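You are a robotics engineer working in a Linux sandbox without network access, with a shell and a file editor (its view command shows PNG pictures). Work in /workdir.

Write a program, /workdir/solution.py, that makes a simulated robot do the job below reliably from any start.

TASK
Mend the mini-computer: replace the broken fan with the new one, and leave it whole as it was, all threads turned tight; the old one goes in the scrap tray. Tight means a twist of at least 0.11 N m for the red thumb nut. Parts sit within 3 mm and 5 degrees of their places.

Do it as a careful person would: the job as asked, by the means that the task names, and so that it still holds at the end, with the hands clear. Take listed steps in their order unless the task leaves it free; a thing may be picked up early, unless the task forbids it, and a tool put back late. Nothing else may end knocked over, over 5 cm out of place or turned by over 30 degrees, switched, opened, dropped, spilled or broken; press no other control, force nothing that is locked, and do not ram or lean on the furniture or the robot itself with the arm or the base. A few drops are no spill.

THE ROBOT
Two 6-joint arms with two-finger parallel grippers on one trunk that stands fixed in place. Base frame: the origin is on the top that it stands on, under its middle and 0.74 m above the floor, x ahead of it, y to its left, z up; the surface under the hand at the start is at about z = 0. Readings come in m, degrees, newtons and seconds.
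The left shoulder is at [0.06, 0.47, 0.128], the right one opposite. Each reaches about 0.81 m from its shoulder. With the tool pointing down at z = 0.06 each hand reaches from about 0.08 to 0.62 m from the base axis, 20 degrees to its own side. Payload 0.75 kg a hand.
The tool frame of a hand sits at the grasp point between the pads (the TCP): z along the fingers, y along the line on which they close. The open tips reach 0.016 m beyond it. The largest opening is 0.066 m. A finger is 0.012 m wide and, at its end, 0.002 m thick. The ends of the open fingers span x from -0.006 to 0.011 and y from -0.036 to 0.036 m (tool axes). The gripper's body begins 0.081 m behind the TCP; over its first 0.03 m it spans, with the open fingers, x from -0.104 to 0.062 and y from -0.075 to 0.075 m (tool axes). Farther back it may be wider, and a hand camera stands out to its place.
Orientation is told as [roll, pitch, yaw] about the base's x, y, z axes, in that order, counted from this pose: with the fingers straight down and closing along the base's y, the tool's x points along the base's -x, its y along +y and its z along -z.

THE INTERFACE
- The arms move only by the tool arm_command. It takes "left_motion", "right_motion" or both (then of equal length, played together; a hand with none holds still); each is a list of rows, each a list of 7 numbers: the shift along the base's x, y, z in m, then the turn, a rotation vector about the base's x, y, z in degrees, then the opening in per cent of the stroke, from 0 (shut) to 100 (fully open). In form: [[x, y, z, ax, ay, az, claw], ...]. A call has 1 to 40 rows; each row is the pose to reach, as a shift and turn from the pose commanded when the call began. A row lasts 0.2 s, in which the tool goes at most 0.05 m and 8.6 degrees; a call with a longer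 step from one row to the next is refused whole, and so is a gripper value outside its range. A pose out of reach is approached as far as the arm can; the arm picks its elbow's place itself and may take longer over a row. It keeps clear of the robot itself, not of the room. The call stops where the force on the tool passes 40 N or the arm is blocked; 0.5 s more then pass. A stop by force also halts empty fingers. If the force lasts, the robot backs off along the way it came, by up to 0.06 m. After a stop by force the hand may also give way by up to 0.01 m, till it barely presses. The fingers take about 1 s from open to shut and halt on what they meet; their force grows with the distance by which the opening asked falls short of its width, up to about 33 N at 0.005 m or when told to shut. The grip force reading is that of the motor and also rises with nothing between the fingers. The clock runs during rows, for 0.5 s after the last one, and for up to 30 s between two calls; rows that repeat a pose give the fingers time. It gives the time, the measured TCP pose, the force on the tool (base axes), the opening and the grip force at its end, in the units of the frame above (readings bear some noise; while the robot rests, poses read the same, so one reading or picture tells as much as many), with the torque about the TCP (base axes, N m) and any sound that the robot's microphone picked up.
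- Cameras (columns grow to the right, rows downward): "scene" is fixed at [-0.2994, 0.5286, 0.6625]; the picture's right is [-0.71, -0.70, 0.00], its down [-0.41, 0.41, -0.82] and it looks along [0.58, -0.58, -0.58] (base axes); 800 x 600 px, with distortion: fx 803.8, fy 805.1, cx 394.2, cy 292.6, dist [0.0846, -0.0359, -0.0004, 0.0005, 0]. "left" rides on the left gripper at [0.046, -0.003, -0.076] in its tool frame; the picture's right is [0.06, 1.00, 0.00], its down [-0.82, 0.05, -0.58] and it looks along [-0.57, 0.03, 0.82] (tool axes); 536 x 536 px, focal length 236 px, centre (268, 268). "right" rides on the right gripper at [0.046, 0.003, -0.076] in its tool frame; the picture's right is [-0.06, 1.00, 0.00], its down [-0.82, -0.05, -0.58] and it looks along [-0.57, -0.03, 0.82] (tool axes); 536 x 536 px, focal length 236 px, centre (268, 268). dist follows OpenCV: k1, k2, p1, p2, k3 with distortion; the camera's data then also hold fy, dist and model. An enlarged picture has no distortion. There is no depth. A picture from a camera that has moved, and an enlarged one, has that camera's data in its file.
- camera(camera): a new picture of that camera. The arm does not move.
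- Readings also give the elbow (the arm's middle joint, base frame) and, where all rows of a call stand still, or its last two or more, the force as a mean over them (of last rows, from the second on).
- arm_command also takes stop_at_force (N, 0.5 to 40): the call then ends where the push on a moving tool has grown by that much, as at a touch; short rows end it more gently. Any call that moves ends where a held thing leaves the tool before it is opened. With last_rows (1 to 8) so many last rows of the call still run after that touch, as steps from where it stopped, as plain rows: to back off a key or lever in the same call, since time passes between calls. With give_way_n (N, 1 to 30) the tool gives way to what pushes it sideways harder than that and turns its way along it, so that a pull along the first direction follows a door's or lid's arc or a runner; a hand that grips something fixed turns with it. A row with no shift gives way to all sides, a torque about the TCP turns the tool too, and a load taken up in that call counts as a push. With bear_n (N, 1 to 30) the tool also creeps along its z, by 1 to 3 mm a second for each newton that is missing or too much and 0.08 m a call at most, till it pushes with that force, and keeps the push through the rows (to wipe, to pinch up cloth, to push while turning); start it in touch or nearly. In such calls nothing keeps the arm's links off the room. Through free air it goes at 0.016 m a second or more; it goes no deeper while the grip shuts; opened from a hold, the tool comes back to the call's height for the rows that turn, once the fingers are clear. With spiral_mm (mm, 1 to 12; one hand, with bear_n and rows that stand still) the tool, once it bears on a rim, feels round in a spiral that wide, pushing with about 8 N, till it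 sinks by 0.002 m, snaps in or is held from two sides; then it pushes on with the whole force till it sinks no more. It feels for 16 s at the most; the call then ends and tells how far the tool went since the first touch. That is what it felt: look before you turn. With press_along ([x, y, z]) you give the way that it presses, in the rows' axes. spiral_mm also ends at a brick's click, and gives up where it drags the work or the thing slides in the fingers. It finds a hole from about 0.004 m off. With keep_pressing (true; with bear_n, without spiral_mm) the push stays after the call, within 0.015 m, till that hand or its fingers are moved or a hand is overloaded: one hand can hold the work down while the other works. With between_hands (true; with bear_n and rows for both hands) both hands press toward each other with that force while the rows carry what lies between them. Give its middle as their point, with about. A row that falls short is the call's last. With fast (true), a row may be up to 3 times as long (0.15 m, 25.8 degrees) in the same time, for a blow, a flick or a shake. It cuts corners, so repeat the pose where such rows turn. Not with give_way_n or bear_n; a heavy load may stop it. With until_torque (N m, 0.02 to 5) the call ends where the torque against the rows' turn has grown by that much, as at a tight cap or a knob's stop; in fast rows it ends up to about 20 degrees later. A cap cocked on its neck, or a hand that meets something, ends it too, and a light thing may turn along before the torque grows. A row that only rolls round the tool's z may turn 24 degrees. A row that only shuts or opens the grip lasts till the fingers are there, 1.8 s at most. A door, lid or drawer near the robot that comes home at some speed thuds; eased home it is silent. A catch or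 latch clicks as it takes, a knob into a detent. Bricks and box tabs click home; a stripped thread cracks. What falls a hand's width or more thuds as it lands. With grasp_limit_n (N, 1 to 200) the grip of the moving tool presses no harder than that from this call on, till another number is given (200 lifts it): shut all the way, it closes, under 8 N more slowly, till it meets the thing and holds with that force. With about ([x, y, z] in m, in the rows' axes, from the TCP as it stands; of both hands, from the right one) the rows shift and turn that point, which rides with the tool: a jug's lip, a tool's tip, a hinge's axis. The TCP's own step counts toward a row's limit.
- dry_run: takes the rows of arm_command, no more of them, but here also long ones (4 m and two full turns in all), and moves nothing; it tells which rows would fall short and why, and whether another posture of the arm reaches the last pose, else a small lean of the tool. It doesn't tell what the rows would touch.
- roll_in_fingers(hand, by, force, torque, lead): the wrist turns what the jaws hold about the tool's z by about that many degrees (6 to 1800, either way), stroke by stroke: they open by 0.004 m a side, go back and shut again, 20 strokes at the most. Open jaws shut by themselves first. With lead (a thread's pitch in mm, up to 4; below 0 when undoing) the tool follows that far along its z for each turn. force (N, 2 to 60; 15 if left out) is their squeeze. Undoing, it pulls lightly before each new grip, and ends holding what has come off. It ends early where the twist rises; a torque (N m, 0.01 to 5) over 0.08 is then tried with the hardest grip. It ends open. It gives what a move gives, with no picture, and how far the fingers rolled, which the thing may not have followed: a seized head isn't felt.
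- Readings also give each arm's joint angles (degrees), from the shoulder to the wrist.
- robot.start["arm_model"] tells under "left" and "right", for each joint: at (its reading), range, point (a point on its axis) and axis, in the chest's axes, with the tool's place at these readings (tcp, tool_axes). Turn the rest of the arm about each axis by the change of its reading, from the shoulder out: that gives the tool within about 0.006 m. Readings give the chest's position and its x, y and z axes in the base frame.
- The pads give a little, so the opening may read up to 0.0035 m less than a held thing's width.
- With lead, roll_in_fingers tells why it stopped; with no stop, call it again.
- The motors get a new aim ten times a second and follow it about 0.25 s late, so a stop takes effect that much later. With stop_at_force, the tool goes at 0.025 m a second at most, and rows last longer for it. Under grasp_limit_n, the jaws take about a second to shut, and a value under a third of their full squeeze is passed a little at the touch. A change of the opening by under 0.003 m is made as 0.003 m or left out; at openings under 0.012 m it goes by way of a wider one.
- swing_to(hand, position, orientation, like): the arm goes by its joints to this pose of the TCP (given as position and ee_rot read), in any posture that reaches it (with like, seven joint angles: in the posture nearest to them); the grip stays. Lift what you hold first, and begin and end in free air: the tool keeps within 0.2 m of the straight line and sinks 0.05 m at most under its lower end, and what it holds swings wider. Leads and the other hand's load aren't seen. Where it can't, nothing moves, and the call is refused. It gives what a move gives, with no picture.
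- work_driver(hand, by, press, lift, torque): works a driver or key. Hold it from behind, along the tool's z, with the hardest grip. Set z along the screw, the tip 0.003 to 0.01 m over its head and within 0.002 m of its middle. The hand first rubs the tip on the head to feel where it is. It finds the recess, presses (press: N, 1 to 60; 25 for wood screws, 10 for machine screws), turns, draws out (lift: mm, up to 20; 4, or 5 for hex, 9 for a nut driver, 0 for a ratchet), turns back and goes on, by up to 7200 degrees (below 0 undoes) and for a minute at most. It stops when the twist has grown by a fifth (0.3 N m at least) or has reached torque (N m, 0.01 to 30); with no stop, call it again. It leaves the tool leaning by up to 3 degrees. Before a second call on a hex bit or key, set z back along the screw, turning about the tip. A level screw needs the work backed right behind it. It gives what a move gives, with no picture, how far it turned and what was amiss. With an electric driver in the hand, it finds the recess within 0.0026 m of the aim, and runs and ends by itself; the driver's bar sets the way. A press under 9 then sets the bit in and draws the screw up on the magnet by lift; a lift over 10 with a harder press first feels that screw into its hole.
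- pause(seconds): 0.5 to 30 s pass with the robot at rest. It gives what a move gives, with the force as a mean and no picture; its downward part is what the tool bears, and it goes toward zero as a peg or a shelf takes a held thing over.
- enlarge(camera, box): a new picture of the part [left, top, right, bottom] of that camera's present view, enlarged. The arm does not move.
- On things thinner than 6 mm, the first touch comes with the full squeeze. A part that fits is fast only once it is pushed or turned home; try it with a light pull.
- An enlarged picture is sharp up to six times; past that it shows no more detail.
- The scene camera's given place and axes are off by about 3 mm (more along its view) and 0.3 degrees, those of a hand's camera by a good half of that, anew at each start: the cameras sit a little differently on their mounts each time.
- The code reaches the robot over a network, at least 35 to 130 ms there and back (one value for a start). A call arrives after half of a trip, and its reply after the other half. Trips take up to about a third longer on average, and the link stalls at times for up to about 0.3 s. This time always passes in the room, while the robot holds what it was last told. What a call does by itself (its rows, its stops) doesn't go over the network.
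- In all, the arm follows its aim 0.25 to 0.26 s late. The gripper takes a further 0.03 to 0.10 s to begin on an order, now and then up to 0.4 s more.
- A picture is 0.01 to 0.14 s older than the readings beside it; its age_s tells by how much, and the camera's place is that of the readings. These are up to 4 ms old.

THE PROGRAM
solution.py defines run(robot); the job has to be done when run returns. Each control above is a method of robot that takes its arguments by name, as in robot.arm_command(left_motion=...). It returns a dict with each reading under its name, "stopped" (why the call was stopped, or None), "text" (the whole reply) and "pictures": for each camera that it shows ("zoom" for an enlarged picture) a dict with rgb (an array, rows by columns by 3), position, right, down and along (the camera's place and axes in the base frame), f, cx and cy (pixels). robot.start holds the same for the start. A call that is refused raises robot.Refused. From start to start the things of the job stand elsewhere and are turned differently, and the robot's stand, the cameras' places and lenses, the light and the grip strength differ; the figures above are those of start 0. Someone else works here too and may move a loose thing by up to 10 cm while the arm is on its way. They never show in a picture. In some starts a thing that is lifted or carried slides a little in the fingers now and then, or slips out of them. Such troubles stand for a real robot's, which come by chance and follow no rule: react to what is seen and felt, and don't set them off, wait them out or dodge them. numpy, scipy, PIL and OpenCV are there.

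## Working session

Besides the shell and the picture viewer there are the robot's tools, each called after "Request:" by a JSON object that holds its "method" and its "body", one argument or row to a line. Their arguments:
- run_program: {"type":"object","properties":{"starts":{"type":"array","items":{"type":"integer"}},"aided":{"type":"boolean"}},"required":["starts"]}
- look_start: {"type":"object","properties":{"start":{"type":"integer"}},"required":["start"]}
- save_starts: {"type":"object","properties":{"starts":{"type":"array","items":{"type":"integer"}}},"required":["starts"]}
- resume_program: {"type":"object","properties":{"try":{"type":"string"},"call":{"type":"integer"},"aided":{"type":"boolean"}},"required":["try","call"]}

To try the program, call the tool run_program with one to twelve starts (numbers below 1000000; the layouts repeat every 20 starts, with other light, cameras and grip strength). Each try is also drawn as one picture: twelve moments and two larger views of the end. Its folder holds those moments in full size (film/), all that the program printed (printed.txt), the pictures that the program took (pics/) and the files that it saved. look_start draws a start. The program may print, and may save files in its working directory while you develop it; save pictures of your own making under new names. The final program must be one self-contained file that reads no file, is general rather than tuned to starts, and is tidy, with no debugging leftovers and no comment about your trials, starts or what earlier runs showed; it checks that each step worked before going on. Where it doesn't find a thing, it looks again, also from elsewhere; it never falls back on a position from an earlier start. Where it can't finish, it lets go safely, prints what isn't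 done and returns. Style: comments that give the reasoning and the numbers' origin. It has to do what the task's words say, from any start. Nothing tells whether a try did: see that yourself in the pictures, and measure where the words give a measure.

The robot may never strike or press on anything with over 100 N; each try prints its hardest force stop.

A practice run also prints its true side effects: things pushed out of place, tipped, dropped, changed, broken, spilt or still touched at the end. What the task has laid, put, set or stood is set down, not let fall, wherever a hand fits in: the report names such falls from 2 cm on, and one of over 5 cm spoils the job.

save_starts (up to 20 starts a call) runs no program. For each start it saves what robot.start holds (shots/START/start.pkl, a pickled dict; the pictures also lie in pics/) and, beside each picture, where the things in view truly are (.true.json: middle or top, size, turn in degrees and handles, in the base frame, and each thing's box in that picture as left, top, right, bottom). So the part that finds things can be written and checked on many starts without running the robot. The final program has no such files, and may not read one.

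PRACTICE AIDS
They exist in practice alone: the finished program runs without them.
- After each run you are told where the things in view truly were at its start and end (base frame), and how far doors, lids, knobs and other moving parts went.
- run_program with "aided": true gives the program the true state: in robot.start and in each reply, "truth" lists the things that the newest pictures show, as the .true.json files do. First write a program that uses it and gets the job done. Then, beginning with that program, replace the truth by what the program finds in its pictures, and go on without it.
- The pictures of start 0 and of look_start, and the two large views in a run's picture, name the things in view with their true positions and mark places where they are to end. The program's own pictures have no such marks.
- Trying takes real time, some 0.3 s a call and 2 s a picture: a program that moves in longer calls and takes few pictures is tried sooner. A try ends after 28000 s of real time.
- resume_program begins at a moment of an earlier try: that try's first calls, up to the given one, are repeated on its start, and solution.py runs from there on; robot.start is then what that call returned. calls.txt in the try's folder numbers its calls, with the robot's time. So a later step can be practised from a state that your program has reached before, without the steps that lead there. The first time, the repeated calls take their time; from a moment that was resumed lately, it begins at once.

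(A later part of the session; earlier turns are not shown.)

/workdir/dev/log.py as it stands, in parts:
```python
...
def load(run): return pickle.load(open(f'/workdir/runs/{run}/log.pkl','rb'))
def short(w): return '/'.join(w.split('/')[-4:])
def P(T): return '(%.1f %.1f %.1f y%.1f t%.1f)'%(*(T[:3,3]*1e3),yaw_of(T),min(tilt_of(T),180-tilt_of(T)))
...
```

```bash
cd /workdir && cat src/60_handling.py
```

```text
# ---------------------------------------------------------------- taking and placing parts

# How far to the side, in the tool's frame, the lid is held to look past it at the case.
PEEK = 0.05
# The parts go in from about 1.2 mm off. If two tries fail, the aim itself is off, and is varied by that much.
NUDGES = np.array([(0, 0, 0), (0, 0, 0), (1, 0, 0), (-1, 0, 0), (0, 1, 0), (0, -1, 0)]) * 1.2 * MM


class Handling(Sight):
    """Takes parts and sets them down."""

    def turned(self, part, T):
        """The poses in which a part may lie at T. The lid and the duct keep the way they face."""
        step = 360 if part in (self.lid, self.duct) else part.shape.period or 45
        return [T @ spun(yaw) for yaw in range(0, 360, step)]

    def lying_at(self, part, spot):
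        """The ways to set a part down at a spot, the best first. One that is far from level may
        have to be let go at a slant, and a flipped one is stood on edge to get at its other side."""
        yaws = (0, 90, -90, 180) if part is self.lid else (0, 45, -45, 90, -90, 135, -135, 180)
        slants = (90, 0) if part.flipped else (0, 20) if part.askew else (0,)
        goals = []
        for slant in slants:
            for spin in range(0, 360, 360 if not slant else 90 if part.shape.period else 45):
                T = pose(turn=(slant, 0, 0)) @ spun(spin)
                body = apply(T, part.shape.body)
                T = pose(-np.r_[body.mean(0)[:2], body[:, 2].min()]) @ T
                goals += [spot @ spun(yaw) @ T for yaw in yaws]
        return goals

    def fuss(self, part, goal):
        """The cost of the work that is left if a part is set down at goal."""
        if part.flipped:
            return 0 if part is self.old_fan else (90 - tilt_of(goal)) / 20
        turn = abs(wrap(yaw_of(goal) - yaw_of(self.case.pose))) * (part in (self.lid, self.duct))
        return tilt_of(goal) / 15 + turn / 180

    def easiest(self, arm, part, grasp, goals, limit=IMPOSSIBLE):
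        """The least cost with which this grasp sets a part down at one of the goals, and that goal."""
        best = limit, goals[0]
        for goal in goals:
            cost, T = self.fuss(part, goal), goal @ grasp
            if part is self.lid and goal[2, 3] > 0.04 and not part.on:
                cost += (max(arm.stretch(raised(T, 0.025) @ pose((-PEEK, 0, 0))) - 0.58, 0) / 0.005) ** 2
            cost += self.awkwardness(arm, T, part, best[0] - cost)
            if cost < best[0]:
                best = cost, goal
        return best

    def best_grasp(self, arm, part, goals, square):
        """The least cost of taking a part to one of the goals, and the grasp for it."""
        best = IMPOSSIBLE, None
        for cost, grasp in part.grasps(square):
            if cost < best[0]:
                cost += self.awkwardness(arm, part.pose @ grasp, part, best[0] - cost)
            if cost < best[0]:
                limit = best[0] - cost
                rest = self.easiest(arm, part, grasp, goals, limit)[0]
                if rest < limit:
                    best = cost + rest, grasp
        return best

    def choose(self, part, goals_of, square):
        """The least cost of taking a part to a goal, and the arm for it. goals_of holds each arm's goals."""
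        return min(((self.best_grasp(arm, part, goals, square)[0] + 0.5 * self.arms.index(arm), arm)
                    for arm, goals in goals_of.items()), key=lambda pair: pair[0], default=(np.inf, None))

    def approach(self, arm, part, grasp_for):
        """Bring the open fingers over a part till it is seen where it was expected."""
        self.clear_for(arm)
        arm.set_fingers(part.opening)
        for _ in range(4):
            grasp = grasp_for()
            if grasp is None:
                break
            expected = part.pose @ grasp
            if part.on is self.case:
                self.overlook(arm, expected)
            else:
                self.travel(arm, drawn_back(expected, 0.05))
                self.look(arm, part, 8 * MM)
            change, expected = gap(expected, part.pose @ grasp), part.pose @ grasp
            if norm(change[:3]) < 0.025 and norm(change[3:]) < 12:
                arm.go(drawn_back(expected, 0.02))
                self.look(arm, part, 4 * MM, part if part in self.nuts else None)
                change = gap(expected, part.pose @ grasp)
                if norm(change[:3]) < 0.012 and norm(change[3:]) < 12:
                    return grasp
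        raise Mishap(f"the {arm.side} hand can't get at the {part.name}")

    def shut_on(self, arm, part):
        """The pads give, so the opening reads up to 3.5 mm less than the part's width."""
        if not -4.5 * MM < arm.set_fingers(0) - part.shape.width < 2.5 * MM:
            arm.set_fingers(part.opening)
            raise Missing(part.on or part, "isn't between the fingers")

    def grip(self, arm, part, goals, square):
        grasp = self.approach(arm, part, lambda: self.best_grasp(arm, part, goals, square)[1])
        T = part.pose @ grasp
        arm.settle(drawn_back(T, 0.014), 2 * MM, height=3 * MM)
        if not part.askew:
            arm.settle(T, 2 * MM)
        elif arm.lower(T, 9 * MM, MM, -T[:3, 2]) > 4 * MM:
            raise Missing(part, "lies where the fingers don't fit")
        arm.relax()
        self.shut_on(arm, part)

    def lift(self, arm, part):
        """Lift a gripped part off, and make sure that the case stays behind."""
        arm.load, arm.grip = part, inv(arm.tool) @ part.pose
        arm.grip[1, 3] = 0
        start, was_on = arm.tool, part.on
        part.lay(part.pose, askew=part.askew)
        part.fast = False
        arm.go(raised(start, 0.008), step=3 * MM, free=False)
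        arm.go(raised(start, 0.02), step=0.01)
        view = arm.view()
        if was_on and part is not self.lid:
            mark = self.landmark(self.case)
            fit = locate(view, mark.shape, raised(mark.pose, 4 * MM), [3 * MM, 3 * MM, 5 * MM, 3, 3, 3])
            if fit.pose[2, 3] - mark.pose[2, 3] > 5 * MM and fit.match > mark.shape.sure:
                arm.go(start, step=3 * MM, free=False)
                part.lay(part.seat, self.case)
                self.let_go(arm)
                raise Mishap(f"the {part.name} didn't come off")

    def take(self, arm, part, goals, square):
        self.grip(arm, part, goals, square)
        self.lift(arm, part)

    def let_go(self, arm):
        """Ease the push, open the fingers and draw them back clear of the part."""
        arm.load = None
        arm.relax()
        if arm.opening == 0:
            arm.set_fingers(arm.value("grip_width") + 16 * MM)
        arm.go(drawn_back(arm.tool, 0.03), step=0.01)

    def set_down(self, arm, goals):
        """Set the load down on the level ground at the easiest of the goals, and let go."""
        part = arm.load
        goal = self.easiest(arm, part, inv(arm.grip), goals)[1]
        self.travel(arm, raised(goal, 0.02) @ inv(arm.grip))
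        arm.view()
        T = goal @ inv(arm.grip)
        doubt = min(3 * arm.doubt(T, 0, 0)[2], 9 * MM)
        arm.go(raised(T, doubt + 4 * MM), step=0.01)
        if arm.lower(T, doubt + MM, doubt + 9 * MM) > 13 * MM:
            arm.go(raised(T, 0.03))
            self.bare &= norm(CELLS - goal[:3, 3], axis=-1) > part.shape.radius
            raise Mishap(f"something lies where the {part.name} was to go")
        T = arm.tool @ arm.grip
        if tilt_of(goal) > 45:
            part.lay(T, askew=True)
            part.turn_over()
            self.let_go(arm)
        else:
            part.lay(levelled(T, goal[2, 3] * (tilt_of(goal) < 1)))
            self.let_go(arm)
            self.look(arm, part, 4 * MM)

    def put_aside(self, part, takers=()):
        """Set a part on a free spot, if possible within reach of one of the takers."""
        self.survey()
        goals_of = {}
        for arm in self.arms:
            taker = arm if arm in takers or not takers or part.flipped else takers[0]
            for spot in (self.spot(part, arm, taker), self.spot(part, arm, arm)):
                if spot is not None:
                    goals_of.setdefault(arm, self.lying_at(part, spot))
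        cost, arm = self.choose(part, goals_of, bool(part.on))
        if cost >= IMPOSSIBLE:
            raise Mishap(f"there is no way to put the {part.name} aside")
        self.take(arm, part, goals_of[arm], bool(part.on))
        self.set_down(arm, goals_of[arm])

    def make_ready(self, part, goal, seated):
        """Move a part till one arm can take it straight to the goal, and give that arm. If it is
        to be seated there, it has to lie flat and be taken squarely."""
        takers = [arm for arm in self.arms if arm.reaches(goal)] or [self.nearest_arm(goal)]
        for tries in range(5):
            if not (seated and (part.askew or part.flipped)):
                goals_of = {arm: self.turned(part, goal) for arm in self.arms}
                cost, arm = self.choose(part, goals_of, seated or bool(part.on))
                if cost < (IMPOSSIBLE if tries else 5):
                    return arm
            self.put_aside(part, takers)
        raise Mishap(f"the {part.name} can't be taken to its place")

    def shift_case(self, by):
        self.case.local = pose(by * [1, 1, 0]) @ self.case.local

    def slide_case(self, goal):
        """Slide the case by the boss on its lid; it is too heavy for a hand to lift."""
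        goals = [goal @ self.lid.seat]
        cost, arm = self.choose(self.lid, {arm: goals for arm in self.arms}, False)
        if cost >= IMPOSSIBLE:
            raise Mishap("the case is out of reach")
        self.grip(arm, self.lid, goals, False)
        held, lead = inv(self.case.pose) @ arm.tool, np.zeros(6)
        for _ in range(4):
            # The drag holds the soft arm back, so the aim leads by what is still missing.
            arm.go(moved(goal @ held, lead), step=5 * MM, free=False)
            short = gap(arm.tool, goal @ held) * [1, 1, 0, 0, 0, 1]
            lead += short
            if norm(short[:2]) < 3 * MM and abs(short[5]) < 3:
                break
        self.case.seen_at(levelled(arm.tool @ inv(held), 0))
        self.let_go(arm)
        self.look(arm, self.case, 4 * MM)

    def aim(self, arm, tool_at):
        """Measure where the load's seat is from close by. tool_at gives the tool's pose that puts
        the load some height over the seat."""
        part = arm.load
        if part is self.lid:
            # The lid hides the case. It is looked past from two places to one side, and what the
            # distance does to the result is reckoned back to no distance.
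            seen = []
            for aside, shift in ((PEEK, 5 * MM), (PEEK / 2, 1.5 * MM)):
                self.travel(arm, tool_at(part.entry + 4 * MM) @ pose((-aside, 0, 0)))
                self.look(arm, self.case, shift)
                seen.append(self.case.pose[:3, 3])
            self.shift_case(seen[1] - seen[0])
        elif part in self.nuts:
            # The lid has play on the studs, so the stud itself is sought, just above the held nut.
            self.look(arm, self.case, 4 * MM)
            arm.settle(tool_at(0.028), 2 * MM, height=2 * MM)
            stud = raised(self.case.pose @ part.seat, -THREAD)
            fit = locate(arm.view(CLOSE_UP), STUD_SHAPE, stud, [MM, MM, 0.1 * MM, 0.1, 0.1, 0.1])
            if fit.shown > 0.45:
                if fit.match < STUD_SHAPE.least:
                    raise Missing(self.case)
                self.shift_case(fit.pose[:3, 3] - stud[:3, 3])
        else:
            arm.settle(tool_at(part.entry + 6 * MM), 2 * MM, height=2 * MM)
            self.look(arm, self.case)
        if not arm.grip_seen:
            raise Mishap(f"the {part.name} sits badly in the fingers")

    def height_over_seat(self, arm):
        """How far the load is over its seat, by a picture that shows both. Depth is what one
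        picture tells worst, so the grip as it was measured before counts half."""
        before = arm.grip
        if arm.load is not self.lid:
            self.look(arm, self.case)
        return (inv(self.case.pose @ arm.load.seat) @ arm.tool @ (before + arm.grip) / 2)[2, 3]

    def enter(self, arm):
        """Lower the load into its seat in the case. Gives the tool's pose with the load seated."""
        part = arm.load
        goals = self.turned(part, self.case.pose @ part.seat)
        if part in self.nuts:
            # Only the grille tells the height at a corner of the lid, so the camera has to be on that side.
            goals = [goal for goal in goals if (arm.grip @ inv(goal) @ self.case.pose)[0, 3] > 0.04]
        seat = inv(self.case.pose) @ self.easiest(arm, part, inv(arm.grip), goals)[1]

        def tool_at(height):
            return raised(self.case.pose @ seat, height) @ inv(arm.grip)

        if part is not self.lid:
            self.travel(arm, tool_at(0.028 if part in self.nuts else 0.04))
            self.look(arm, self.case, 6 * MM)
        for nudge in NUDGES:
            self.aim(arm, tool_at)
            self.shift_case(nudge)
            arm.go(tool_at(part.entry + 8 * MM), step=0.01)
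            arm.settle(tool_at(part.entry + 2 * MM), 0.6 * MM, part.shape.radius, 1.5 * MM)
            arm.lower(tool_at(0), part.entry - MM, 5 * MM)
            self.shift_case(-nudge)
            if -3 * MM < self.height_over_seat(arm) < 0.6 * part.entry:
                return tool_at(0)
            arm.go(tool_at(part.entry + 6 * MM), step=3 * MM, free=False)
        raise Mishap(f"the {part.name} doesn't go into its place")
```

```bash
cd /workdir && cat src/70_job.py; cat dev/hook.py; cat dev/fits.py; cat dev/bench.py
```

```text
# ---------------------------------------------------------------- the job

# One stroke of the wrist on a nut, in degrees.
STROKE_TURN = 160
# The task asks for 0.11 N m; the roll joint's friction makes the reading unsure by 0.04 N m.
TIGHT = 0.15


class Repair(Handling):
    def __init__(self, robot):
        super().__init__(robot)
        self.case_was_at = None

    def look_around(self):
        self.survey()
        # The arm with more bare bench round it takes the case apart, as it has room for the parts.
        self.arms.sort(key=lambda arm: -self.bare[cells_from(arm) < 0.5].sum())
        self.case_was_at = self.case.pose

    def bring_case_within_reach(self):
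        """Slide the closed case a little, if the arms can't work on it where it stands."""
        if self.arms[0].reaches(self.case.pose, 0.005) and all(self.arm_for(
                self.case.pose @ nut.seat) for nut in self.nuts):
            return
        self.survey()
        here, yaw = self.case.pose[:3, 3], yaw_of(self.case.pose)
        spare, way = self.spare_room(self.case, yaw), norm(CELLS - here, axis=-1)
        # The strokes on the nuts shift the case by up to 15 mm, which has to leave it within reach.
        beyond = np.max([np.min([cells_from(arm, apply(spun(yaw), nut.seat[:3, 3] * [1, 1, 0]))
                                 for arm in self.arms], 0) for nut in self.nuts], 0) - (REACH - 0.02)
        cost = way + 10 * np.maximum(beyond, 0) + np.min([
            0.1 * i + 10 * np.maximum(cells_from(arm) - (REACH - 0.025), 0) for i, arm in enumerate(self.arms)], 0)
        for share in (1, 0.7, 0.4):
            cost[at_cells(spare, here + share * (CELLS - here)) <= min(at_cells(spare, here), 0) - CELL] = np.inf
        if way.ravel()[cost.argmin()] > 0.01:
            self.slide_case(flat(*CELLS.reshape(-1, 3)[cost.argmin()], yaw))

    def over_nut(self, nut, yaw):
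        return pose(nut.pose[:3, 3]) @ nut.grasp(yaw)

    def stroke_yaw(self, arm, nut):
        """The tool's yaw in the middle of the least awkward stroke."""
        def cost(yaw):
            q = arm.solve(self.over_nut(nut, yaw))
            if q is None or abs(q[5]) > ROLL - 10 - STROKE_TURN / 2:
                return np.inf
            return sum(self.awkwardness(arm, self.over_nut(nut, yaw + STROKE_TURN * share), nut)
                       for share in (-0.5, -0.25, 0, 0.25, 0.5))

        return min(range(0, 360, 20), key=cost)

    def centre_on(self, arm, nut, yaw):
        """Put the roll axis on the nut's, or each stroke would drag the case about.
        Gives the nut's height over the lid as seen."""
        fit = locate(arm.view(CLOSE_UP), NUT_SHAPE, nut.pose, [2 * MM, 2 * MM, 2 * MM, 0.1, 0.1, 0.1])
        if fit.match < NUT_SHAPE.least:
            self.give_up_on(arm, nut)
        self.shift_case(fit.pose[:3, 3] - nut.pose[:3, 3])
        arm.settle(self.over_nut(nut, yaw), 1.2 * MM, 0, 1.8 * MM)
        return fit.pose[2, 3] - nut.seat[2, 3] + THREAD

    def turn_nut(self, arm, nut, angle, **options):
        """Grip a nut and turn it. Gives how far the hand turned, and whether the twist stopped it."""
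        self.shut_on(arm, nut)
        before = arm.joints[5]
        reply = arm.roll(angle, **options)
        turned = np.sign(angle) * abs(arm.joints[5] - before)
        top = nut.seat[2, 3]
        nut.local = levelled(nut.seat, np.clip(nut.local[2, 3] + PITCH * turned / 360, top - THREAD, top))
        return turned, "torque" in (reply["stopped"] or "")

    def turn_back(self, arm, nut, turned):
        arm.set_fingers(nut.shape.width + 12 * MM)
        arm.roll(-turned)

    def arm_for_nut(self, nut):
        arm = self.arm_for(self.case.pose @ nut.seat)
        if not arm:
            raise Mishap("a nut is out of reach")
        return arm

    def come_over_nut(self, arm, nut, side):
        """Bring a hand over a nut on its stud, at one end of its stroke. Gives the tool's yaw."""
        yaw = self.stroke_yaw(arm, nut) + side * STROKE_TURN / 2
        self.approach(arm, nut, lambda: inv(nut.pose) @ self.over_nut(nut, yaw))
        arm.settle(raised(self.over_nut(nut, yaw), 0.014), 2 * MM, height=3 * MM)
        arm.go(self.over_nut(nut, yaw), step=0.01)
        return yaw

    def unscrew(self, nut):
        self.survey()
        arm = self.arm_for_nut(nut)
        spot = self.spot(nut, arm, arm)
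        if spot is None:
            raise Mishap("there is no room for a nut")
        yaw = self.come_over_nut(arm, nut, -1)
        # Once the nut is at the top of its thread, half a turn more makes sure that it is off.
        for _ in range(30):
            height = self.centre_on(arm, nut, yaw)
            at_top = nut.local[2, 3] > nut.seat[2, 3] - 1e-6
            if at_top and height < THREAD - 1.5 * MM:
                nut.local, at_top = raised(nut.seat, height - THREAD), False
            self.turn_nut(arm, nut, STROKE_TURN)
            if at_top:
                self.lift(arm, nut)
                self.set_down(arm, self.lying_at(nut, spot))
                return
            self.turn_back(arm, nut, STROKE_TURN)
        raise Mishap("a nut doesn't come off")

    def remove(self, part):
        """Take a part off the case and lay it on the bench."""
        if part.on and self.lid.on:
            self.bring_case_within_reach()
        if part.on and part in self.nuts:
            self.unscrew(part)
        else:
            self.put_aside(part)

    def scrap(self, fan):
        def goals():
            return self.turned(fan, raised(self.tray.pose, TRAY_FLOOR))

        arm = self.make_ready(fan, goals()[0], False)
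        self.take(arm, fan, goals(), bool(fan.on))
        goal = self.easiest(arm, fan, inv(arm.grip), goals())[1]
        self.travel(arm, raised(goal, 0.05) @ inv(arm.grip))
        self.look(arm, self.tray, 8 * MM)
        self.set_down(arm, goals())
        if apart(fan.pose, self.tray.pose) > 0.025:
            raise Missing(fan, "doesn't lie in the tray")
        fan.lay(inv(self.tray.pose) @ fan.pose, self.tray)

    def fetch(self, part):
        """Get a part into a hand that reaches its seat, once that is seen to be ready for it."""
        arm = self.make_ready(part, self.case.pose @ part.seat, True)
        goals = self.turned(part, self.case.pose @ part.seat)
        grasp = self.best_grasp(arm, part, goals, True)[1]
        self.clear_for(arm)
        arm.set_fingers(STROKE)
        view = self.overlook(arm, self.easiest(arm, part, grasp, goals)[1] @ grasp)
        under = {self.duct: self.new_fan, self.lid: self.duct}.get(part)
        if under:
            self.check_seat(under, arm.view(box_round(view, under.pose[:3, 3], 0.05)))
        self.take(arm, part, self.turned(part, self.case.pose @ part.seat), True)
        return arm

    def fit(self, part):
        """Put a part in its place in the case, and see that it lies there."""
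        if part.on:
            self.put_aside(part)
        arm = self.fetch(part)
        self.link.heard = ""
        T = self.enter(arm)
        if part is self.new_fan:
            # A push fit goes home under 30 N at the most, and is heard to snap.
            for depth in range(6, 31, 3):
                if "snap" in self.link.heard or arm.value("ft_force")[2] > 30:
                    break
                arm.go(raised(T, -depth * MM), free=False)
            part.fast = "snap" in self.link.heard
        part.lay(part.seat, self.case)
        self.let_go(arm)
        self.check_seat(part, arm.view() if part is self.lid else self.look(arm, self.case))
        if part is self.new_fan and not part.fast:
            raise Mishap("the new fan didn't snap in")

    def screw_on(self, nut):
        self.bring_case_within_reach()
        if not nut.on:
            arm = self.fetch(nut)
            self.enter(arm)
            nut.lay(nut.seat, self.case)
            self.let_go(arm)
        arm = self.arm_for_nut(nut)
        yaw, stops = self.come_over_nut(arm, nut, 1), 0
        for stroke in range(30):
            height = self.centre_on(arm, nut, yaw)
            if stroke > 8 and height > THREAD - MM:
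                nut.local = nut.seat
                arm.go(raised(arm.tool, 0.03))
                self.unscrew(nut)
                raise Mishap("a nut didn't catch its thread")
            # A stop comes 0.25 s late and the twist grows by 0.005 N m a degree, so the last turn is slow.
            low = min(height, nut.local[2, 3] - nut.seat[2, 3] + THREAD) < 0.8 * PITCH
            angle, pace = (STROKE_TURN / 2, 4) if low else (STROKE_TURN, 23)
            turned, tight = self.turn_nut(arm, nut, -angle, pace=pace, until_torque=TIGHT)
            # It counts as tight when it is down on the lid and has stood the twist in two grips running.
            stops = stops + 1 if tight and height < 1.5 * MM else 0
            if stops == 2:
                nut.fast = True
                self.let_go(arm)
                return
            self.turn_back(arm, nut, turned)
        raise Mishap("a nut doesn't get tight")

    def open_steps(self):
        """The steps that are left to do, as far as is known, by name."""
        if self.case_was_at is None:
            return [("the whole repair", self.look_around)]
        steps, named = [], dict(zip(self.nuts, ("first nut", "second nut")))
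        for part in (*self.nuts, self.lid, self.duct):
            if not self.new_fan.fast and (part.on or part.askew and self.old_fan.on is self.case):
                steps.append((f"taking off the {named.get(part, part.name)}", partial(self.remove, part)))
        if self.old_fan.on is not self.tray:
            steps.append(("scrapping the broken fan", partial(self.scrap, self.old_fan)))
        for part in (self.new_fan, self.duct, self.lid):
            if not (self.new_fan.fast and part.on):
                steps.append((f"fitting the {part.name}", partial(self.fit, part)))
        for nut in self.nuts:
            if not nut.fast:
                steps.append((f"tightening the {named[nut]}", partial(self.screw_on, nut)))
        # The task lets a thing end up to 50 mm and 30 degrees from where it was; half is allowed here.
        strayed = gap(self.case_was_at, self.case.pose)
        if norm(strayed[:2]) > 0.025 or abs(strayed[5]) > 15:
            steps.append(("sliding the case back", partial(self.slide_case, self.case_was_at)))
        return steps

    def empty_hand(self, arm):
        """Set down what a hand carries, or let go of what it grips."""
        if arm.load:
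            spot = self.spot(arm.load, arm, arm)
            if spot is None:
                raise Mishap(f"there is no room for the {arm.load.name}")
            self.set_down(arm, self.lying_at(arm.load, spot))
        elif arm.tool[2, 3] < 0.12:
            self.let_go(arm)

    def recover(self):
        for arm in self.arms:
            self.empty_hand(arm)
        self.survey()

    def withdraw(self, arm):
        """Leave with an empty hand. A load that finds no place is lowered where it is till it rests."""
        with suppress(Mishap, self.link.robot.Refused):
            if arm.load:
                self.empty_hand(arm)
        with suppress(Mishap, self.link.robot.Refused):
            if arm.load:
                height = (arm.tool @ arm.grip)[2, 3]
                arm.lower(raised(arm.tool, -height), height, 5 * MM)
        with suppress(Mishap, self.link.robot.Refused):
            if arm.opening == 0:
                self.let_go(arm)
        with suppress(Mishap, self.link.robot.Refused):
            self.go_home(arm)


def run(robot):
    repair, mishaps, shaken = Repair(robot), 0, False
    for _ in range(80):
        steps = repair.open_steps()
        if not steps or mishaps > 14:
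            break
        name, step = ("clearing up", repair.recover) if shaken else steps[0]
        try:
            step()
            shaken = False
        except (Mishap, robot.Refused) as mishap:
            print(f"While {name}: {mishap}.")
            mishaps, shaken = mishaps + 1, True
    for arm in repair.arms:
        repair.withdraw(arm)
    left = [name for name, _ in repair.open_steps()]
    print("Not done: " + ", ".join(left) + "." if left else "The fan is replaced.")
# ---- development hook (not part of the program)
import pickle,time,sys,traceback
np.set_printoptions(precision=2,suppress=True,linewidth=200)
LOG=[];_call=Link.call;_locate=locate;_run=run;_T0=time.time();_state=dict(n=0)
def _where():
    f=sys._getframe(2);n=[]
    while f and f.f_code.co_name!='run':
        if f.f_code.co_name not in('<lambda>','send','drive','go','call','<listcomp>','_w'): n.append(f.f_code.co_name)
        f=f.f_back
    return '/'.join(n[::-1])
def _c(self,control,**k):
    _state['link']=self;_state['n']+=1
    try: r=_call(self,control,**k)
    except Exception as e:
        LOG.append(dict(kind='refused',control=control,args=k,where=_where(),why=str(e)));raise
    e=dict(kind='call',n=_state['n'],control=control,args=k,where=_where(),real=time.time()-_T0,r={a:b for a,b in r.items() if a not in('pictures','text','truth')},truth=r.get('truth'),
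        text=[l for l in r.get('text','').split('\n') if not l.startswith(('left','right','chest','time','truth'))])
    if 'job' in _state: e['arms']={a.side:dict(command=a.command.copy(),lag=a.lag.copy(),error=a.error.value.copy(),grip=a.grip.copy(),load=a.load and a.load.name) for a in _state['job'].arms}
    for p in r.get('pictures',{}).values():
        p['id']=len(LOG);e['pic']={a:b for a,b in p.items() if a!='rgb'}
    LOG.append(e);return r
Link.call=_c
def locate(view,shape,guess,doubt):
    t=time.time();f=_locate(view,shape,guess,doubt)
    LOG.append(dict(kind='fit',where=_where(),pic=view.data.get('id'),cam=view.pose.copy(),hidden=cv2.imencode('.png',view.hidden)[1],shape=[k for k,v in globals().items() if v is shape][0],guess=guess.copy(),doubt=np.array(doubt),pose=f.pose.copy(),match=f.match,shown=f.shown,spread=f.spread,t=time.time()-t))
    return f
_la=locate_askew
def locate_askew(view,shape,point,radius):
    t=time.time();n=len(LOG);f=_la(view,shape,point,radius);del LOG[n:]
    LOG.append(dict(kind='fit',askew=(point,radius),where=_where()+'/ASKEW',pic=view.data.get('id'),cam=view.pose.copy(),hidden=cv2.imencode('.png',view.hidden)[1],shape=[k for k,v in globals().items() if v is shape][0],guess=pose(point),doubt=None,pose=f.pose.copy(),match=f.match,shown=f.shown,spread=f.spread,t=time.time()-t))
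    return f
_ch=Handling.choose
def _c2(self,part,goals_of,square):
    t=time.time();r=_ch(self,part,goals_of,square);LOG.append(dict(kind='note',where=_where(),text='choose %s sq%d -> %.2f %s (%.1f s)'%(part.name,square,r[0],r[1] and r[1].side,time.time()-t)));return r
Handling.choose=_c2
_drive=Mover.drive
def _w(self,q,*a,**k):
    q0,lag=self.joints,self.lag.copy();r=_drive(self,q,*a,**k)
    LOG.append(dict(kind='drive',side=self.side,where=_where(),q0=q0,q=q,q1=self.joints,lag=lag,T0=self.chain.forward(q0),T=self.chain.forward(q),T1=self.read,free=k.get('free',True)));return r
Mover.drive=_w
_init=Repair.__init__
def _i(self,robot): _init(self,robot);_state['job']=self;LOG.append(dict(kind='init',mount={a.side:a.mount for a in self.arms},start={k:v for k,v in robot.start.items() if k!='pictures'}))
Repair.__init__=_i
_mi=Mishap.__init__
def _m(self,*a): _mi(self,*a);LOG.append(dict(kind='mishap',why=str(a),where=_where()))
Mishap.__init__=_m
_sv=Sight.survey
def _s(self): _sv(self);LOG.append(dict(kind='map',bare=np.packbits(self.bare),strange=np.packbits(self.strange),poses={t.name+str(i):t.pose.copy() for i,t in enumerate(self.things)}))
Sight.survey=_s
def run(robot):
    try: _run(robot)
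    finally:
        pickle.dump(LOG,open('log.pkl','wb'));print('real %.0f s, fits %.0f s'%(time.time()-_T0,sum(e['t'] for e in LOG if e['kind']=='fit')))
"""fits.py run cols size fit-indices...: draws fits"""
import sys;sys.path.insert(0,'/workdir/dev')
from log import *
def picfile(run,L,i):
    fs=sorted([f for f in glob.glob(f'/workdir/runs/{run}'+'/pics/*.png') if not f.split('/')[-1].startswith('000_')],key=lambda f:int(f.split('/')[-1].split('_')[0]))
    return fs[sum('pic' in x and x['kind']=='call' for x in L[:i])]
def getview(run,L,e):
    c=L[e['pic']];f=picfile(run,L,e['pic'])
    v=View(dict(c['pic'],rgb=cv2.imread(f)[:,:,::-1].copy()),e['cam']);v.hidden=cv2.imdecode(e['hidden'],0);return v,c['n']
if __name__=='__main__':
    run=sys.argv[1];L=load(run);ims=[];sz=int(sys.argv[3]);crop='-c' in sys.argv
    for i in [x for x in sys.argv[4:] if x[0]!='-']:
        e=L[int(i)];v,n=getview(run,L,e);E=G[e['shape']].edges
        k=2 if crop else 1
        im=draw(G,v,[(E,e['pose'])],k)
        if crop:
            uv=v.crossing(E,e['pose'])[1]*k;c=(uv.max(0)+uv.min(0))/2;h=int(max((uv.max(0)-uv.min(0)).max()*.65,80));im=cv2.getRectSubPix(im,(2*h,2*h),tuple(map(float,c)))
        im=cv2.resize(im,(sz,int(sz*im.shape[0]/im.shape[1])),interpolation=cv2.INTER_AREA);cv2.putText(im,f"#{i} n{n} m{e['match']:.2f}",(4,14),0,.45,(0,255,255));ims.append(im)
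    sheet(G,ims,int(sys.argv[2]))
"""bench.py shape runs... [-k=trials] [-w=where] [-d=size]: refits from the logged and from perturbed guesses"""
import sys;sys.path.insert(0,'/workdir/dev')
from fits import *
import time
a=[x for x in sys.argv[1:] if x[0]!='-'];opt=dict(x[1:].split('=') for x in sys.argv[1:] if x[0]=='-');ims=[];rng=np.random.default_rng(0);S=G[a[0]+'_SHAPE'];on=[];N=0;bad=0
runs=[d.split('/')[-1] for r in a[1:] for d in sorted(glob.glob(f'/workdir/runs/{r}*'))]
for run in runs:
    L=load(run);seen=set()
    for i,e in enumerate(L):
        if e['kind']=='fit' and e['shape']==a[0]+'_SHAPE' and opt.get('w','') in e['where'] and e['pic'] not in seen and 'find' not in e['where'] and e['match']<float(opt.get('m',9)):
            N+=1
            if N%int(opt.get('e',1)): continue
            seen.add(e['pic']);v,n=getview(run,L,e);t=time.time();f=locate(v,S,e['guess'],e['doubt']);t=time.time()-t
            fs=[locate(v,S,moved(f.pose,rng.normal(size=6).clip(-2,2)*e['doubt']),e['doubt']) for k in range(int(opt.get('k',3)))]
            b=max([f]+fs,key=Fit.worth);refine(v,S.edges,b.pose,.3e-3,e['doubt']);on.append(refine.last)
            err=[norm(gap(b.pose,x.pose)[:2])*1e3 for x in [f]+fs];bad+=sum(x>1.5 for x in err)
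            if 'q' not in opt or max(err)>1.5 or f.match<S.sure+.1: print(run,'#%d'%i,short(e['where'])[-18:],'m%.2f->'%e['match'],' '.join('%.2f'%x.match for x in [f]+fs),'s%.2f'%b.shown,'err',np.round(err,1),'dz %.1f'%(gap(e['guess'],f.pose)[2]*1e3),'%.1fs'%t)
            if 'd' in opt:
                E=S.edges;im=draw(G,v,[(E,f.pose)],2);uv=v.crossing(E,f.pose)[1]*2;uv=np.clip(uv,0,1072);c=(uv.max(0)+uv.min(0))/2;h=int(max((uv.max(0)-uv.min(0)).max()*.6,60));im=cv2.getRectSubPix(im,(2*h,2*h),tuple(map(float,c)));im=cv2.resize(im,(int(opt['d']),)*2,interpolation=cv2.INTER_AREA);cv2.putText(im,f"{run[-3:]}#{i} m{f.match:.2f}",(4,14),0,.45,(0,255,255));ims.append(im)
if ims: sheet(G,ims[:int(opt.get('n',20))],1500//int(opt['d']))
on=np.array(on);g=int(opt.get('g',8));r=on[:,0].sum(0),on[:,1].sum(0);print(len(on),'pictures, bad',bad,'by group',[int(100*r[0][k:k+g].sum()/max(r[1][k:k+g].sum(),1)) for k in range(0,len(r[0]),g)])
```

```bash
cd /workdir && cat dev/log.py; cat w/v2.py; cat w/mis.py; cat dev/exp_spiral.py | head -40; ls runs | tail -40
```

```text
"""log.py run [from [to]] [-v]: prints a run's log"""
import sys;sys.path.insert(0,'/workdir/dev')
from util import *
load_src(globals(),'25');G=globals()
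def load(run): return pickle.load(open(f'/workdir/runs/{run}/log.pkl','rb'))
def short(w): return '/'.join(w.split('/')[-4:])
def P(T): return '(%.1f %.1f %.1f y%.1f t%.1f)'%(*(T[:3,3]*1e3),yaw_of(T),min(tilt_of(T),180-tilt_of(T)))
if __name__=='__main__':
    a=[x for x in sys.argv[1:] if x[0]!='-'];L=load(a[0]);lo=int(a[1]) if len(a)>1 else 0;hi=int(a[2]) if len(a)>2 else 10**6;n=0;last=None
    brief='-b' in sys.argv;fits='-f' in sys.argv
    for i,e in enumerate(L):
        if e['kind']=='call': n=e['n']
        if not lo<=n<=hi: continue
        if e['kind']=='call':
            top=e['where'].split('/')[0];r=e['r']
            if brief or fits:
                w='/'.join(e['where'].split('/')[:2])
                if brief and w!=last and not w.startswith(('unscrew/turn','unscrew/centre','screw_on/turn','screw_on/centre')): print(n,'t%.0f'%r.get('time_s',0),w)
                last=w
                if r.get('stopped') and 'until_torque' not in e['args']: print(n,'STOP',r['stopped'])
                continue
            if e['control'] in('camera','enlarge'): continue
            h=e['args'].get('hand') or ('left' if 'left_motion' in e['args'] else 'right');T=readpose(G,r,h);rows=e['args'].get(h+'_motion')
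            print(n,'t%.0f'%r['time_s'],short(e['where'])[-34:],h[0],len(rows) if rows else e['control'],P(T@FINGERS_DOWN),'F',np.round(r[h+'_ft_force']).astype(int).tolist(),'Tz %.2f'%r[h+'_torque'][2],'w%.1f'%(r[h+'_grip_width']*1e3),r['stopped'] or '',r.get('heard') or '',e['text'] if '-v' in sys.argv else '')
        elif e['kind']=='fit' and not brief:
            d=gap(e['guess'],e['pose']);print('  ',n,'fit#%d'%i,short(e['where'])[-26:],e['shape'][:-6],P(e['pose']),'d',np.round(d*[1e3,1e3,1e3,1,1,1],1).tolist(),'m%.2f s%.2f'%(e['match'],e['shown']))
        elif e['kind']=='note': print('  ',n,'NOTE',short(e['where']),e['text'])
        elif e['kind'] in('mishap','refused'): print('  ',n,e['kind'].upper(),e['where'],e['why'][:200])
import sys;sys.path.insert(0,'/workdir/dev')
from fits import *
# usage: v2.py size cols run:i,i run:i ... ; crops round the shape; -r repeats the fit; -n no marks
ims=[];sz=int(sys.argv[1]);cols=int(sys.argv[2])
for a in [x for x in sys.argv[3:] if x[0]!='-']:
    run,ii=a.split(':');L=load(run)
    for i in map(int,ii.split(',')):
        e=L[i];v,n=getview(run,L,e);E=G[e['shape']].edges;T,m=e['pose'],e['match']
        if '-r' in sys.argv: f=locate(v,G[e['shape']],e['guess'],e['doubt']);T,m=f.pose,f.match
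        im=draw(G,v,[] if '-n' in sys.argv else [(E,T)],3);uv=np.clip(v.crossing(E,T)[1],0,v.size)*3;c=(uv.max(0)+uv.min(0))/2;h=int(max((uv.max(0)-uv.min(0)).max()*.58,100))
        if '-w' in sys.argv: c,h=v.size*1.5,int(v.size[0]*1.5)
        im=cv2.resize(cv2.getRectSubPix(im,(2*h,2*h),tuple(map(float,c))),(sz,sz),interpolation=cv2.INTER_AREA);cv2.putText(im,f"{run[-3:]}#{i} m{m:.2f}",(4,14),0,.45,(0,255,255));ims.append(im)
sheet(G,ims,cols)
import sys;sys.path.insert(0,'/workdir/dev')
from log import *
NAMES=('mini-computer','air duct','computer lid','new fan','broken fan','red thumb nut')
def tr(e,names=NAMES): return [(t['name'][-7:],np.round(np.array(t['centre'])*1e3).astype(int).tolist(),t['yaw'],t['tilt']) for t in e['truth'] or [] if t['name'] in names and 'centre' in t]
for run in [d.split('/')[-1] for r in sys.argv[1:] for d in sorted(glob.glob(f'/workdir/runs/{r}*'))]:
    L=load(run);n=0;k=0
    for i,e in enumerate(L):
        if e['kind']=='call': n=e['n']
        if e['kind'] in('mishap','refused'):
            k+=1
            if k>7: break
            print(run,n,'#%d'%i,e['where'][-60:],e['why'][:70])
            if 'slipped' in e['why'] or 'left the tool' in e['why']:
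                C=[c for c in L if c['kind']=='call'];print('      before',[x for x in tr(C[n-2])]);print('      after',[x for x in tr(C[n+3]) if x not in tr(C[n-2])])
            else:
                for j in range(i-3,i):
                    f=L[j]
                    if f['kind']=='fit': print('      fit#%d'%j,f['shape'][:-6],P(f['pose']),'d',np.round(gap(f['guess'],f['pose'])*[1e3,1e3,1e3,1,1,1],1).tolist(),'m%.2f s%.2f'%(f['match'],f['shown']))
def tr(reply,name='nut'): return [(np.round(np.array(t['centre'])*1e3).astype(int).tolist(),t['yaw'],t['tilt']) for t in reply.get('truth') or [] if 'centre' in t and (name in t['name'] or t['name']=='mini-computer')]
def _run(robot):
    r=Repair(robot);r.look_around();r.bring_case_within_reach();nut=r.nuts[0];r.unscrew(nut)
    arm=r.fetch(nut);T=r.enter(arm);print('entered',T[:3,3]*1e3,arm.tool[:3,3]*1e3)
    for off,n,sp in (((2.2,0),5,4),((0,-3.2),5,4),((0,0),5,4),((-2,2),3,5),((0,2.5),8,3)):
        arm.go(raised(arm.tool,6*MM),step=3*MM,free=False)
        U=pose((off[0]*MM,off[1]*MM,0))@T
        arm.go(raised(U,0.012));arm.settle(raised(U,5*MM),0.6*MM,0.009,1.5*MM);o=arm.lower(U,2*MM,5*MM)
        print('off',off,'over %.1f'%(o*1e3),gap(T,arm.tool)[:3]*1e3,arm.value('ft_force'),tr(r.link.reading));t=r.link.reading['time_s']
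        rep=r.link.call('arm_command',**{arm.side+'_motion':[[0,0,0,0,0,0,0]]*2},bear_n=n,spiral_mm=sp)
        print('  spiral',n,sp,'dt %.1f'%(rep['time_s']-t),gap(T,arm.tool)[:3]*1e3,arm.value('ft_force'),rep['stopped'],tr(rep),[l for l in rep['text'].split('\n') if not l.startswith(('left','right','chest','time','truth'))],{k:v for k,v in rep.items() if not k.startswith(('left','right','chest','time','truth','text','pict'))})
        arm.command=arm.chain.forward(arm.joints+arm.lag[:,0]);arm.lag_spread[:,0,0]+=0.3
        arm.relax();print('  relaxed',gap(T,arm.tool)[:3]*1e3,arm.value('ft_force'),'h %.1f'%(1e3*r.height_over_seat(arm)))
    arm.go(raised(arm.tool,0.03),step=3*MM,free=False)
    # lay the nut on its side, and picture it
    spot=r.spot(nut,arm,arm);r.travel(arm,raised(spot,0.12)@pose()@FINGERS_DOWN)
    def show(yaw):
        for lean in (30,60,90,110):
            q=arm.chain.inverse(flat(spot[0,3],spot[1,3],0.13,yaw)@pose(turn=(0,-lean,0))@FINGERS_DOWN,arm.joints)
            if q is None: print('no ik',lean);break
            arm.drive(q)
    out=spot[:2,3]-arm.shoulder[:2,3];show(np.degrees(np.arctan2(out[1],out[0])))
    print(arm.tool,tr(r.link.reading))
    arm.load=None;arm.set_fingers(STROKE);r.link.call('pause',seconds=1);print('dropped',tr(r.link.reading))
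    arm.go(raised(spot,0.15)@FINGERS_DOWN);v=arm.view();print('seen',tr(r.link.reading))
    c=[t['centre'] for t in r.link.reading['truth'] if 'nut' in t['name'] and t['centre'][2]<0.03]
    for yaw in (0,90,-90) if c else ():
        for h in (0.1,0.04):
            try: r.travel(arm,flat(c[0][0],c[0][1],h,yaw)@FINGERS_DOWN)
            except Mishap: continue
            v=arm.view();v=arm.view(box_round(v,np.array(c[0]),0.025));print(yaw,h,len(LOG)-1)
019_start3
019_start5
019_start7
020_start0
020_start3
020_start5
020_start7
021_start3
021_start5
022_start1
022_start11
022_start13
022_start15
022_start17
022_start18
022_start19
022_start2
022_start4
022_start6
022_start8
022_start9
023_start0
023_start13
023_start18
023_start4
024_start1
024_start19
024_start9
025_start102
025_start103
025_start105
025_start107
025_start110
025_start111
025_start112
025_start114
025_start115
025_start116
025_start117
025_start119
```

```bash
cd /workdir && python3 - <<'E'
import sys;sys.path.insert(0,'dev')
from log import *
for run in ('025_start116','025_start102'):
    L=load(run);last=None
    for i,e in enumerate(L):
        if e['kind']=='fit' and e['shape']=='NUT_SHAPE':
            w=short(e['where'])[-40:]
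            if w!=last: print(run,i,w,P(e['pose']),'m%.2f s%.2f'%(e['match'],e['shown']))
            last=w
E
```

```text
025_start116 33 unscrew/come_over_nut/approach/look (420.7 143.0 46.7 y-52.1 t0.0) m0.64 s1.00
025_start116 41 remove/unscrew/centre_on (420.9 142.8 44.9 y-52.1 t0.0) m0.78 s1.00
025_start116 211 unscrew/lift/view/inspect_load (420.7 144.1 68.0 y-52.0 t0.7) m0.81 s0.68
025_start116 220 unscrew/set_down/view/inspect_load (478.2 243.1 18.3 y-51.1 t0.7) m0.81 s0.68
025_start116 239 remove/unscrew/set_down/look (480.6 244.8 -1.5 y-51.3 t0.0) m0.56 s1.00
025_start116 258 unscrew/come_over_nut/approach/look (258.5 160.0 46.6 y-51.8 t0.0) m0.70 s1.00
025_start116 264 remove/unscrew/centre_on (258.1 160.3 44.7 y-51.8 t0.0) m0.71 s1.00
025_start116 418 unscrew/lift/view/inspect_load (256.8 163.2 67.4 y-51.6 t0.4) m0.80 s0.70
025_start116 427 unscrew/set_down/view/inspect_load (169.1 146.2 20.3 y-142.2 t0.4) m0.68 s0.66
025_start116 444 remove/unscrew/set_down/look (170.8 144.7 0.4 y-142.2 t0.0) m0.65 s1.00
025_start116 1107 take/grip/approach/look (480.5 245.0 0.3 y-51.3 t0.0) m0.53 s1.00
025_start116 1125 take/lift/view/inspect_load (481.7 244.5 19.7 y-51.4 t0.4) m0.83 s0.72
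025_start116 1131 enter/look/view/inspect_load (420.7 141.5 75.2 y172.0 t0.5) m0.78 s0.74
025_start116 1135 aim/look/view/inspect_load (420.6 141.3 75.8 y172.0 t0.5) m0.79 s0.72
025_start116 1143 enter/aim/view/inspect_load (419.5 140.5 78.7 y171.7 t0.5) m0.79 s0.78
025_start116 1164 height_over_seat/look/view/inspect_load (419.4 142.2 48.7 y171.8 t0.3) m0.74 s0.72
025_start116 1180 screw_on/come_over_nut/approach/look (419.3 142.9 51.1 y-53.2 t0.0) m0.71 s1.00
025_start116 1188 screw_on/centre_on (419.0 142.5 49.6 y-53.2 t0.0) m0.76 s1.00
025_start116 1404 take/grip/approach/look (170.7 144.8 0.0 y-142.2 t0.0) m0.59 s1.00
025_start116 1421 take/lift/view/inspect_load (171.8 144.8 19.6 y-142.3 t0.2) m0.61 s0.70
025_start116 1427 enter/look/view/inspect_load (258.4 165.5 77.3 y128.3 t0.1) m0.58 s0.66
025_start116 1430 aim/look/view/inspect_load (258.1 165.0 78.5 y128.3 t0.3) m0.65 s0.65
025_start116 1437 enter/aim/view/inspect_load (257.0 161.4 77.0 y128.7 t0.3) m0.72 s0.71
025_start116 1448 height_over_seat/look/view/inspect_load (256.3 162.3 51.0 y128.5 t0.4) m0.55 s0.66
025_start116 1454 aim/look/view/inspect_load (258.5 164.0 56.8 y128.9 t0.6) m0.65 s0.65
025_start116 1462 enter/aim/view/inspect_load (256.4 161.6 77.9 y128.0 t0.0) m0.63 s0.68
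025_start116 1491 height_over_seat/look/view/inspect_load (255.3 159.7 57.4 y128.3 t0.6) m0.47 s0.64
025_start116 1497 aim/look/view/inspect_load (257.4 162.1 55.3 y128.3 t0.3) m0.73 s0.70
025_start116 1512 enter/aim/view/inspect_load (256.4 161.1 76.7 y128.7 t0.7) m0.76 s0.78
025_start116 1537 height_over_seat/look/view/inspect_load (258.9 160.8 49.3 y128.5 t0.5) m0.70 s0.70
025_start116 1552 screw_on/come_over_nut/approach/look (270.4 168.1 50.1 y-51.8 t0.0) m0.39 s1.00
025_start116 1576 _s/survey/hunt/ASKEW (284.0 176.4 34.8 y-1.3 t81.2) m0.56 s1.00
025_start116 1609 take/grip/approach/look (304.1 182.3 47.0 y-10.0 t86.2) m0.45 s1.00
025_start116 1610 grip/approach/look/ASKEW (311.6 183.5 44.0 y-54.3 t87.9) m0.54 s1.00
025_start116 1618 take/grip/approach/look (325.8 189.8 44.4 y-53.3 t86.8) m0.13 s0.95
025_start116 1619 grip/approach/look/ASKEW (297.3 143.3 51.7 y-69.8 t80.5) m0.67 s0.34
025_start116 1644 take/grip/approach/look (268.9 144.0 45.4 y-63.7 t89.5) m0.51 s0.94
025_start116 1645 grip/approach/look/ASKEW (264.0 153.6 46.5 y-34.5 t63.5) m0.59 s0.88
025_start116 1651 take/grip/approach/look (266.1 166.0 45.5 y-33.1 t67.8) m0.43 s0.93
025_start116 1652 grip/approach/look/ASKEW (263.8 168.8 13.6 y-3.8 t54.1) m0.54 s1.00
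025_start116 1658 take/grip/approach/look (253.5 161.0 15.0 y-3.2 t56.8) m0.11 s1.00
025_start116 1659 grip/approach/look/ASKEW (277.3 213.6 26.4 y-24.3 t86.0) m0.51 s1.00
025_start116 1669 take/grip/approach/look (274.9 210.7 26.8 y-24.9 t81.9) m0.14 s1.00
025_start116 1670 grip/approach/look/ASKEW (272.9 212.9 12.8 y32.6 t64.7) m0.29 s1.00
025_start116 1693 _s/survey/hunt/ASKEW (271.5 165.1 25.1 y-5.8 t52.2) m0.42 s1.00
025_start116 1742 take/grip/approach/look (253.9 195.7 31.7 y-26.7 t84.6) m0.44 s1.00
025_start116 1743 grip/approach/look/ASKEW (258.8 183.5 37.3 y45.9 t86.5) m0.53 s1.00
025_start116 1751 take/grip/approach/look (258.2 162.4 48.4 y48.0 t85.5) m0.54 s0.81
025_start116 1752 grip/approach/look/ASKEW (235.0 152.5 30.0 y12.8 t59.3) m0.59 s0.94
025_start102 75 unscrew/come_over_nut/approach/look (382.6 99.6 47.2 y-67.5 t0.0) m0.64 s1.00
025_start102 83 remove/unscrew/centre_on (382.0 99.6 44.4 y-67.5 t0.0) m0.75 s1.00
025_start102 237 unscrew/lift/view/inspect_load (383.2 100.9 68.1 y-67.3 t0.5) m0.78 s0.68
025_start102 246 unscrew/set_down/view/inspect_load (469.4 245.5 20.1 y22.5 t0.2) m0.83 s0.68
025_start102 267 remove/unscrew/set_down/look (470.5 244.3 0.1 y22.4 t0.0) m0.62 s1.00
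025_start102 286 unscrew/come_over_nut/approach/look (232.9 168.5 46.0 y-67.1 t0.0) m0.65 s1.00
025_start102 292 remove/unscrew/centre_on (233.1 168.5 45.1 y-67.1 t0.0) m0.81 s1.00
025_start102 450 unscrew/lift/view/inspect_load (232.9 168.7 69.2 y-66.9 t0.5) m0.84 s0.64
025_start102 459 unscrew/set_down/view/inspect_load (164.3 205.3 19.4 y157.6 t0.3) m0.77 s0.65
025_start102 476 remove/unscrew/set_down/look (165.3 206.0 0.4 y157.5 t0.0) m0.71 s1.00
025_start102 1094 take/grip/approach/look (470.3 244.5 0.1 y22.4 t0.0) m0.56 s1.00
025_start102 1111 take/lift/view/inspect_load (471.3 243.8 19.4 y22.5 t0.4) m0.79 s0.72
025_start102 1117 enter/look/view/inspect_load (381.7 102.9 77.8 y22.7 t0.4) m0.81 s0.72
025_start102 1120 aim/look/view/inspect_load (381.7 102.8 78.2 y22.7 t0.6) m0.81 s0.72
025_start102 1123 enter/aim/view/inspect_load (381.5 102.8 78.4 y22.7 t0.3) m0.76 s0.78
025_start102 1148 height_over_seat/look/view/inspect_load (382.5 101.1 49.9 y23.1 t0.3) m0.80 s0.74
025_start102 1163 screw_on/come_over_nut/approach/look (383.0 100.9 50.5 y-66.9 t0.0) m0.66 s1.00
025_start102 1171 screw_on/centre_on (382.2 100.9 50.3 y-66.9 t0.0) m0.74 s1.00
025_start102 1342 take/grip/approach/look (165.6 206.2 -0.1 y157.5 t0.0) m0.64 s1.00
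025_start102 1359 take/lift/view/inspect_load (166.7 205.0 20.9 y157.5 t0.3) m0.75 s0.66
025_start102 1365 enter/look/view/inspect_load (231.7 164.8 75.4 y68.4 t0.4) m0.79 s0.66
025_start102 1368 aim/look/view/inspect_load (231.5 164.6 75.7 y68.4 t0.1) m0.81 s0.66
025_start102 1375 enter/aim/view/inspect_load (235.1 168.1 77.8 y68.3 t0.3) m0.77 s0.75
025_start102 1388 height_over_seat/look/view/inspect_load (233.0 168.5 50.0 y68.4 t0.2) m0.85 s0.66
025_start102 1404 screw_on/come_over_nut/approach/look (232.9 168.5 50.2 y-66.7 t0.0) m0.60 s1.00
025_start102 1410 screw_on/centre_on (233.0 168.5 49.8 y-66.7 t0.0) m0.69 s1.00
```

```bash
cd /workdir && python3 w/v2.py 370 4 025_start116:33,41,239,1107,1421,1448,1552,1576 025_start102:267,1094,1111,1148 -n
```

```text
(no output)
```

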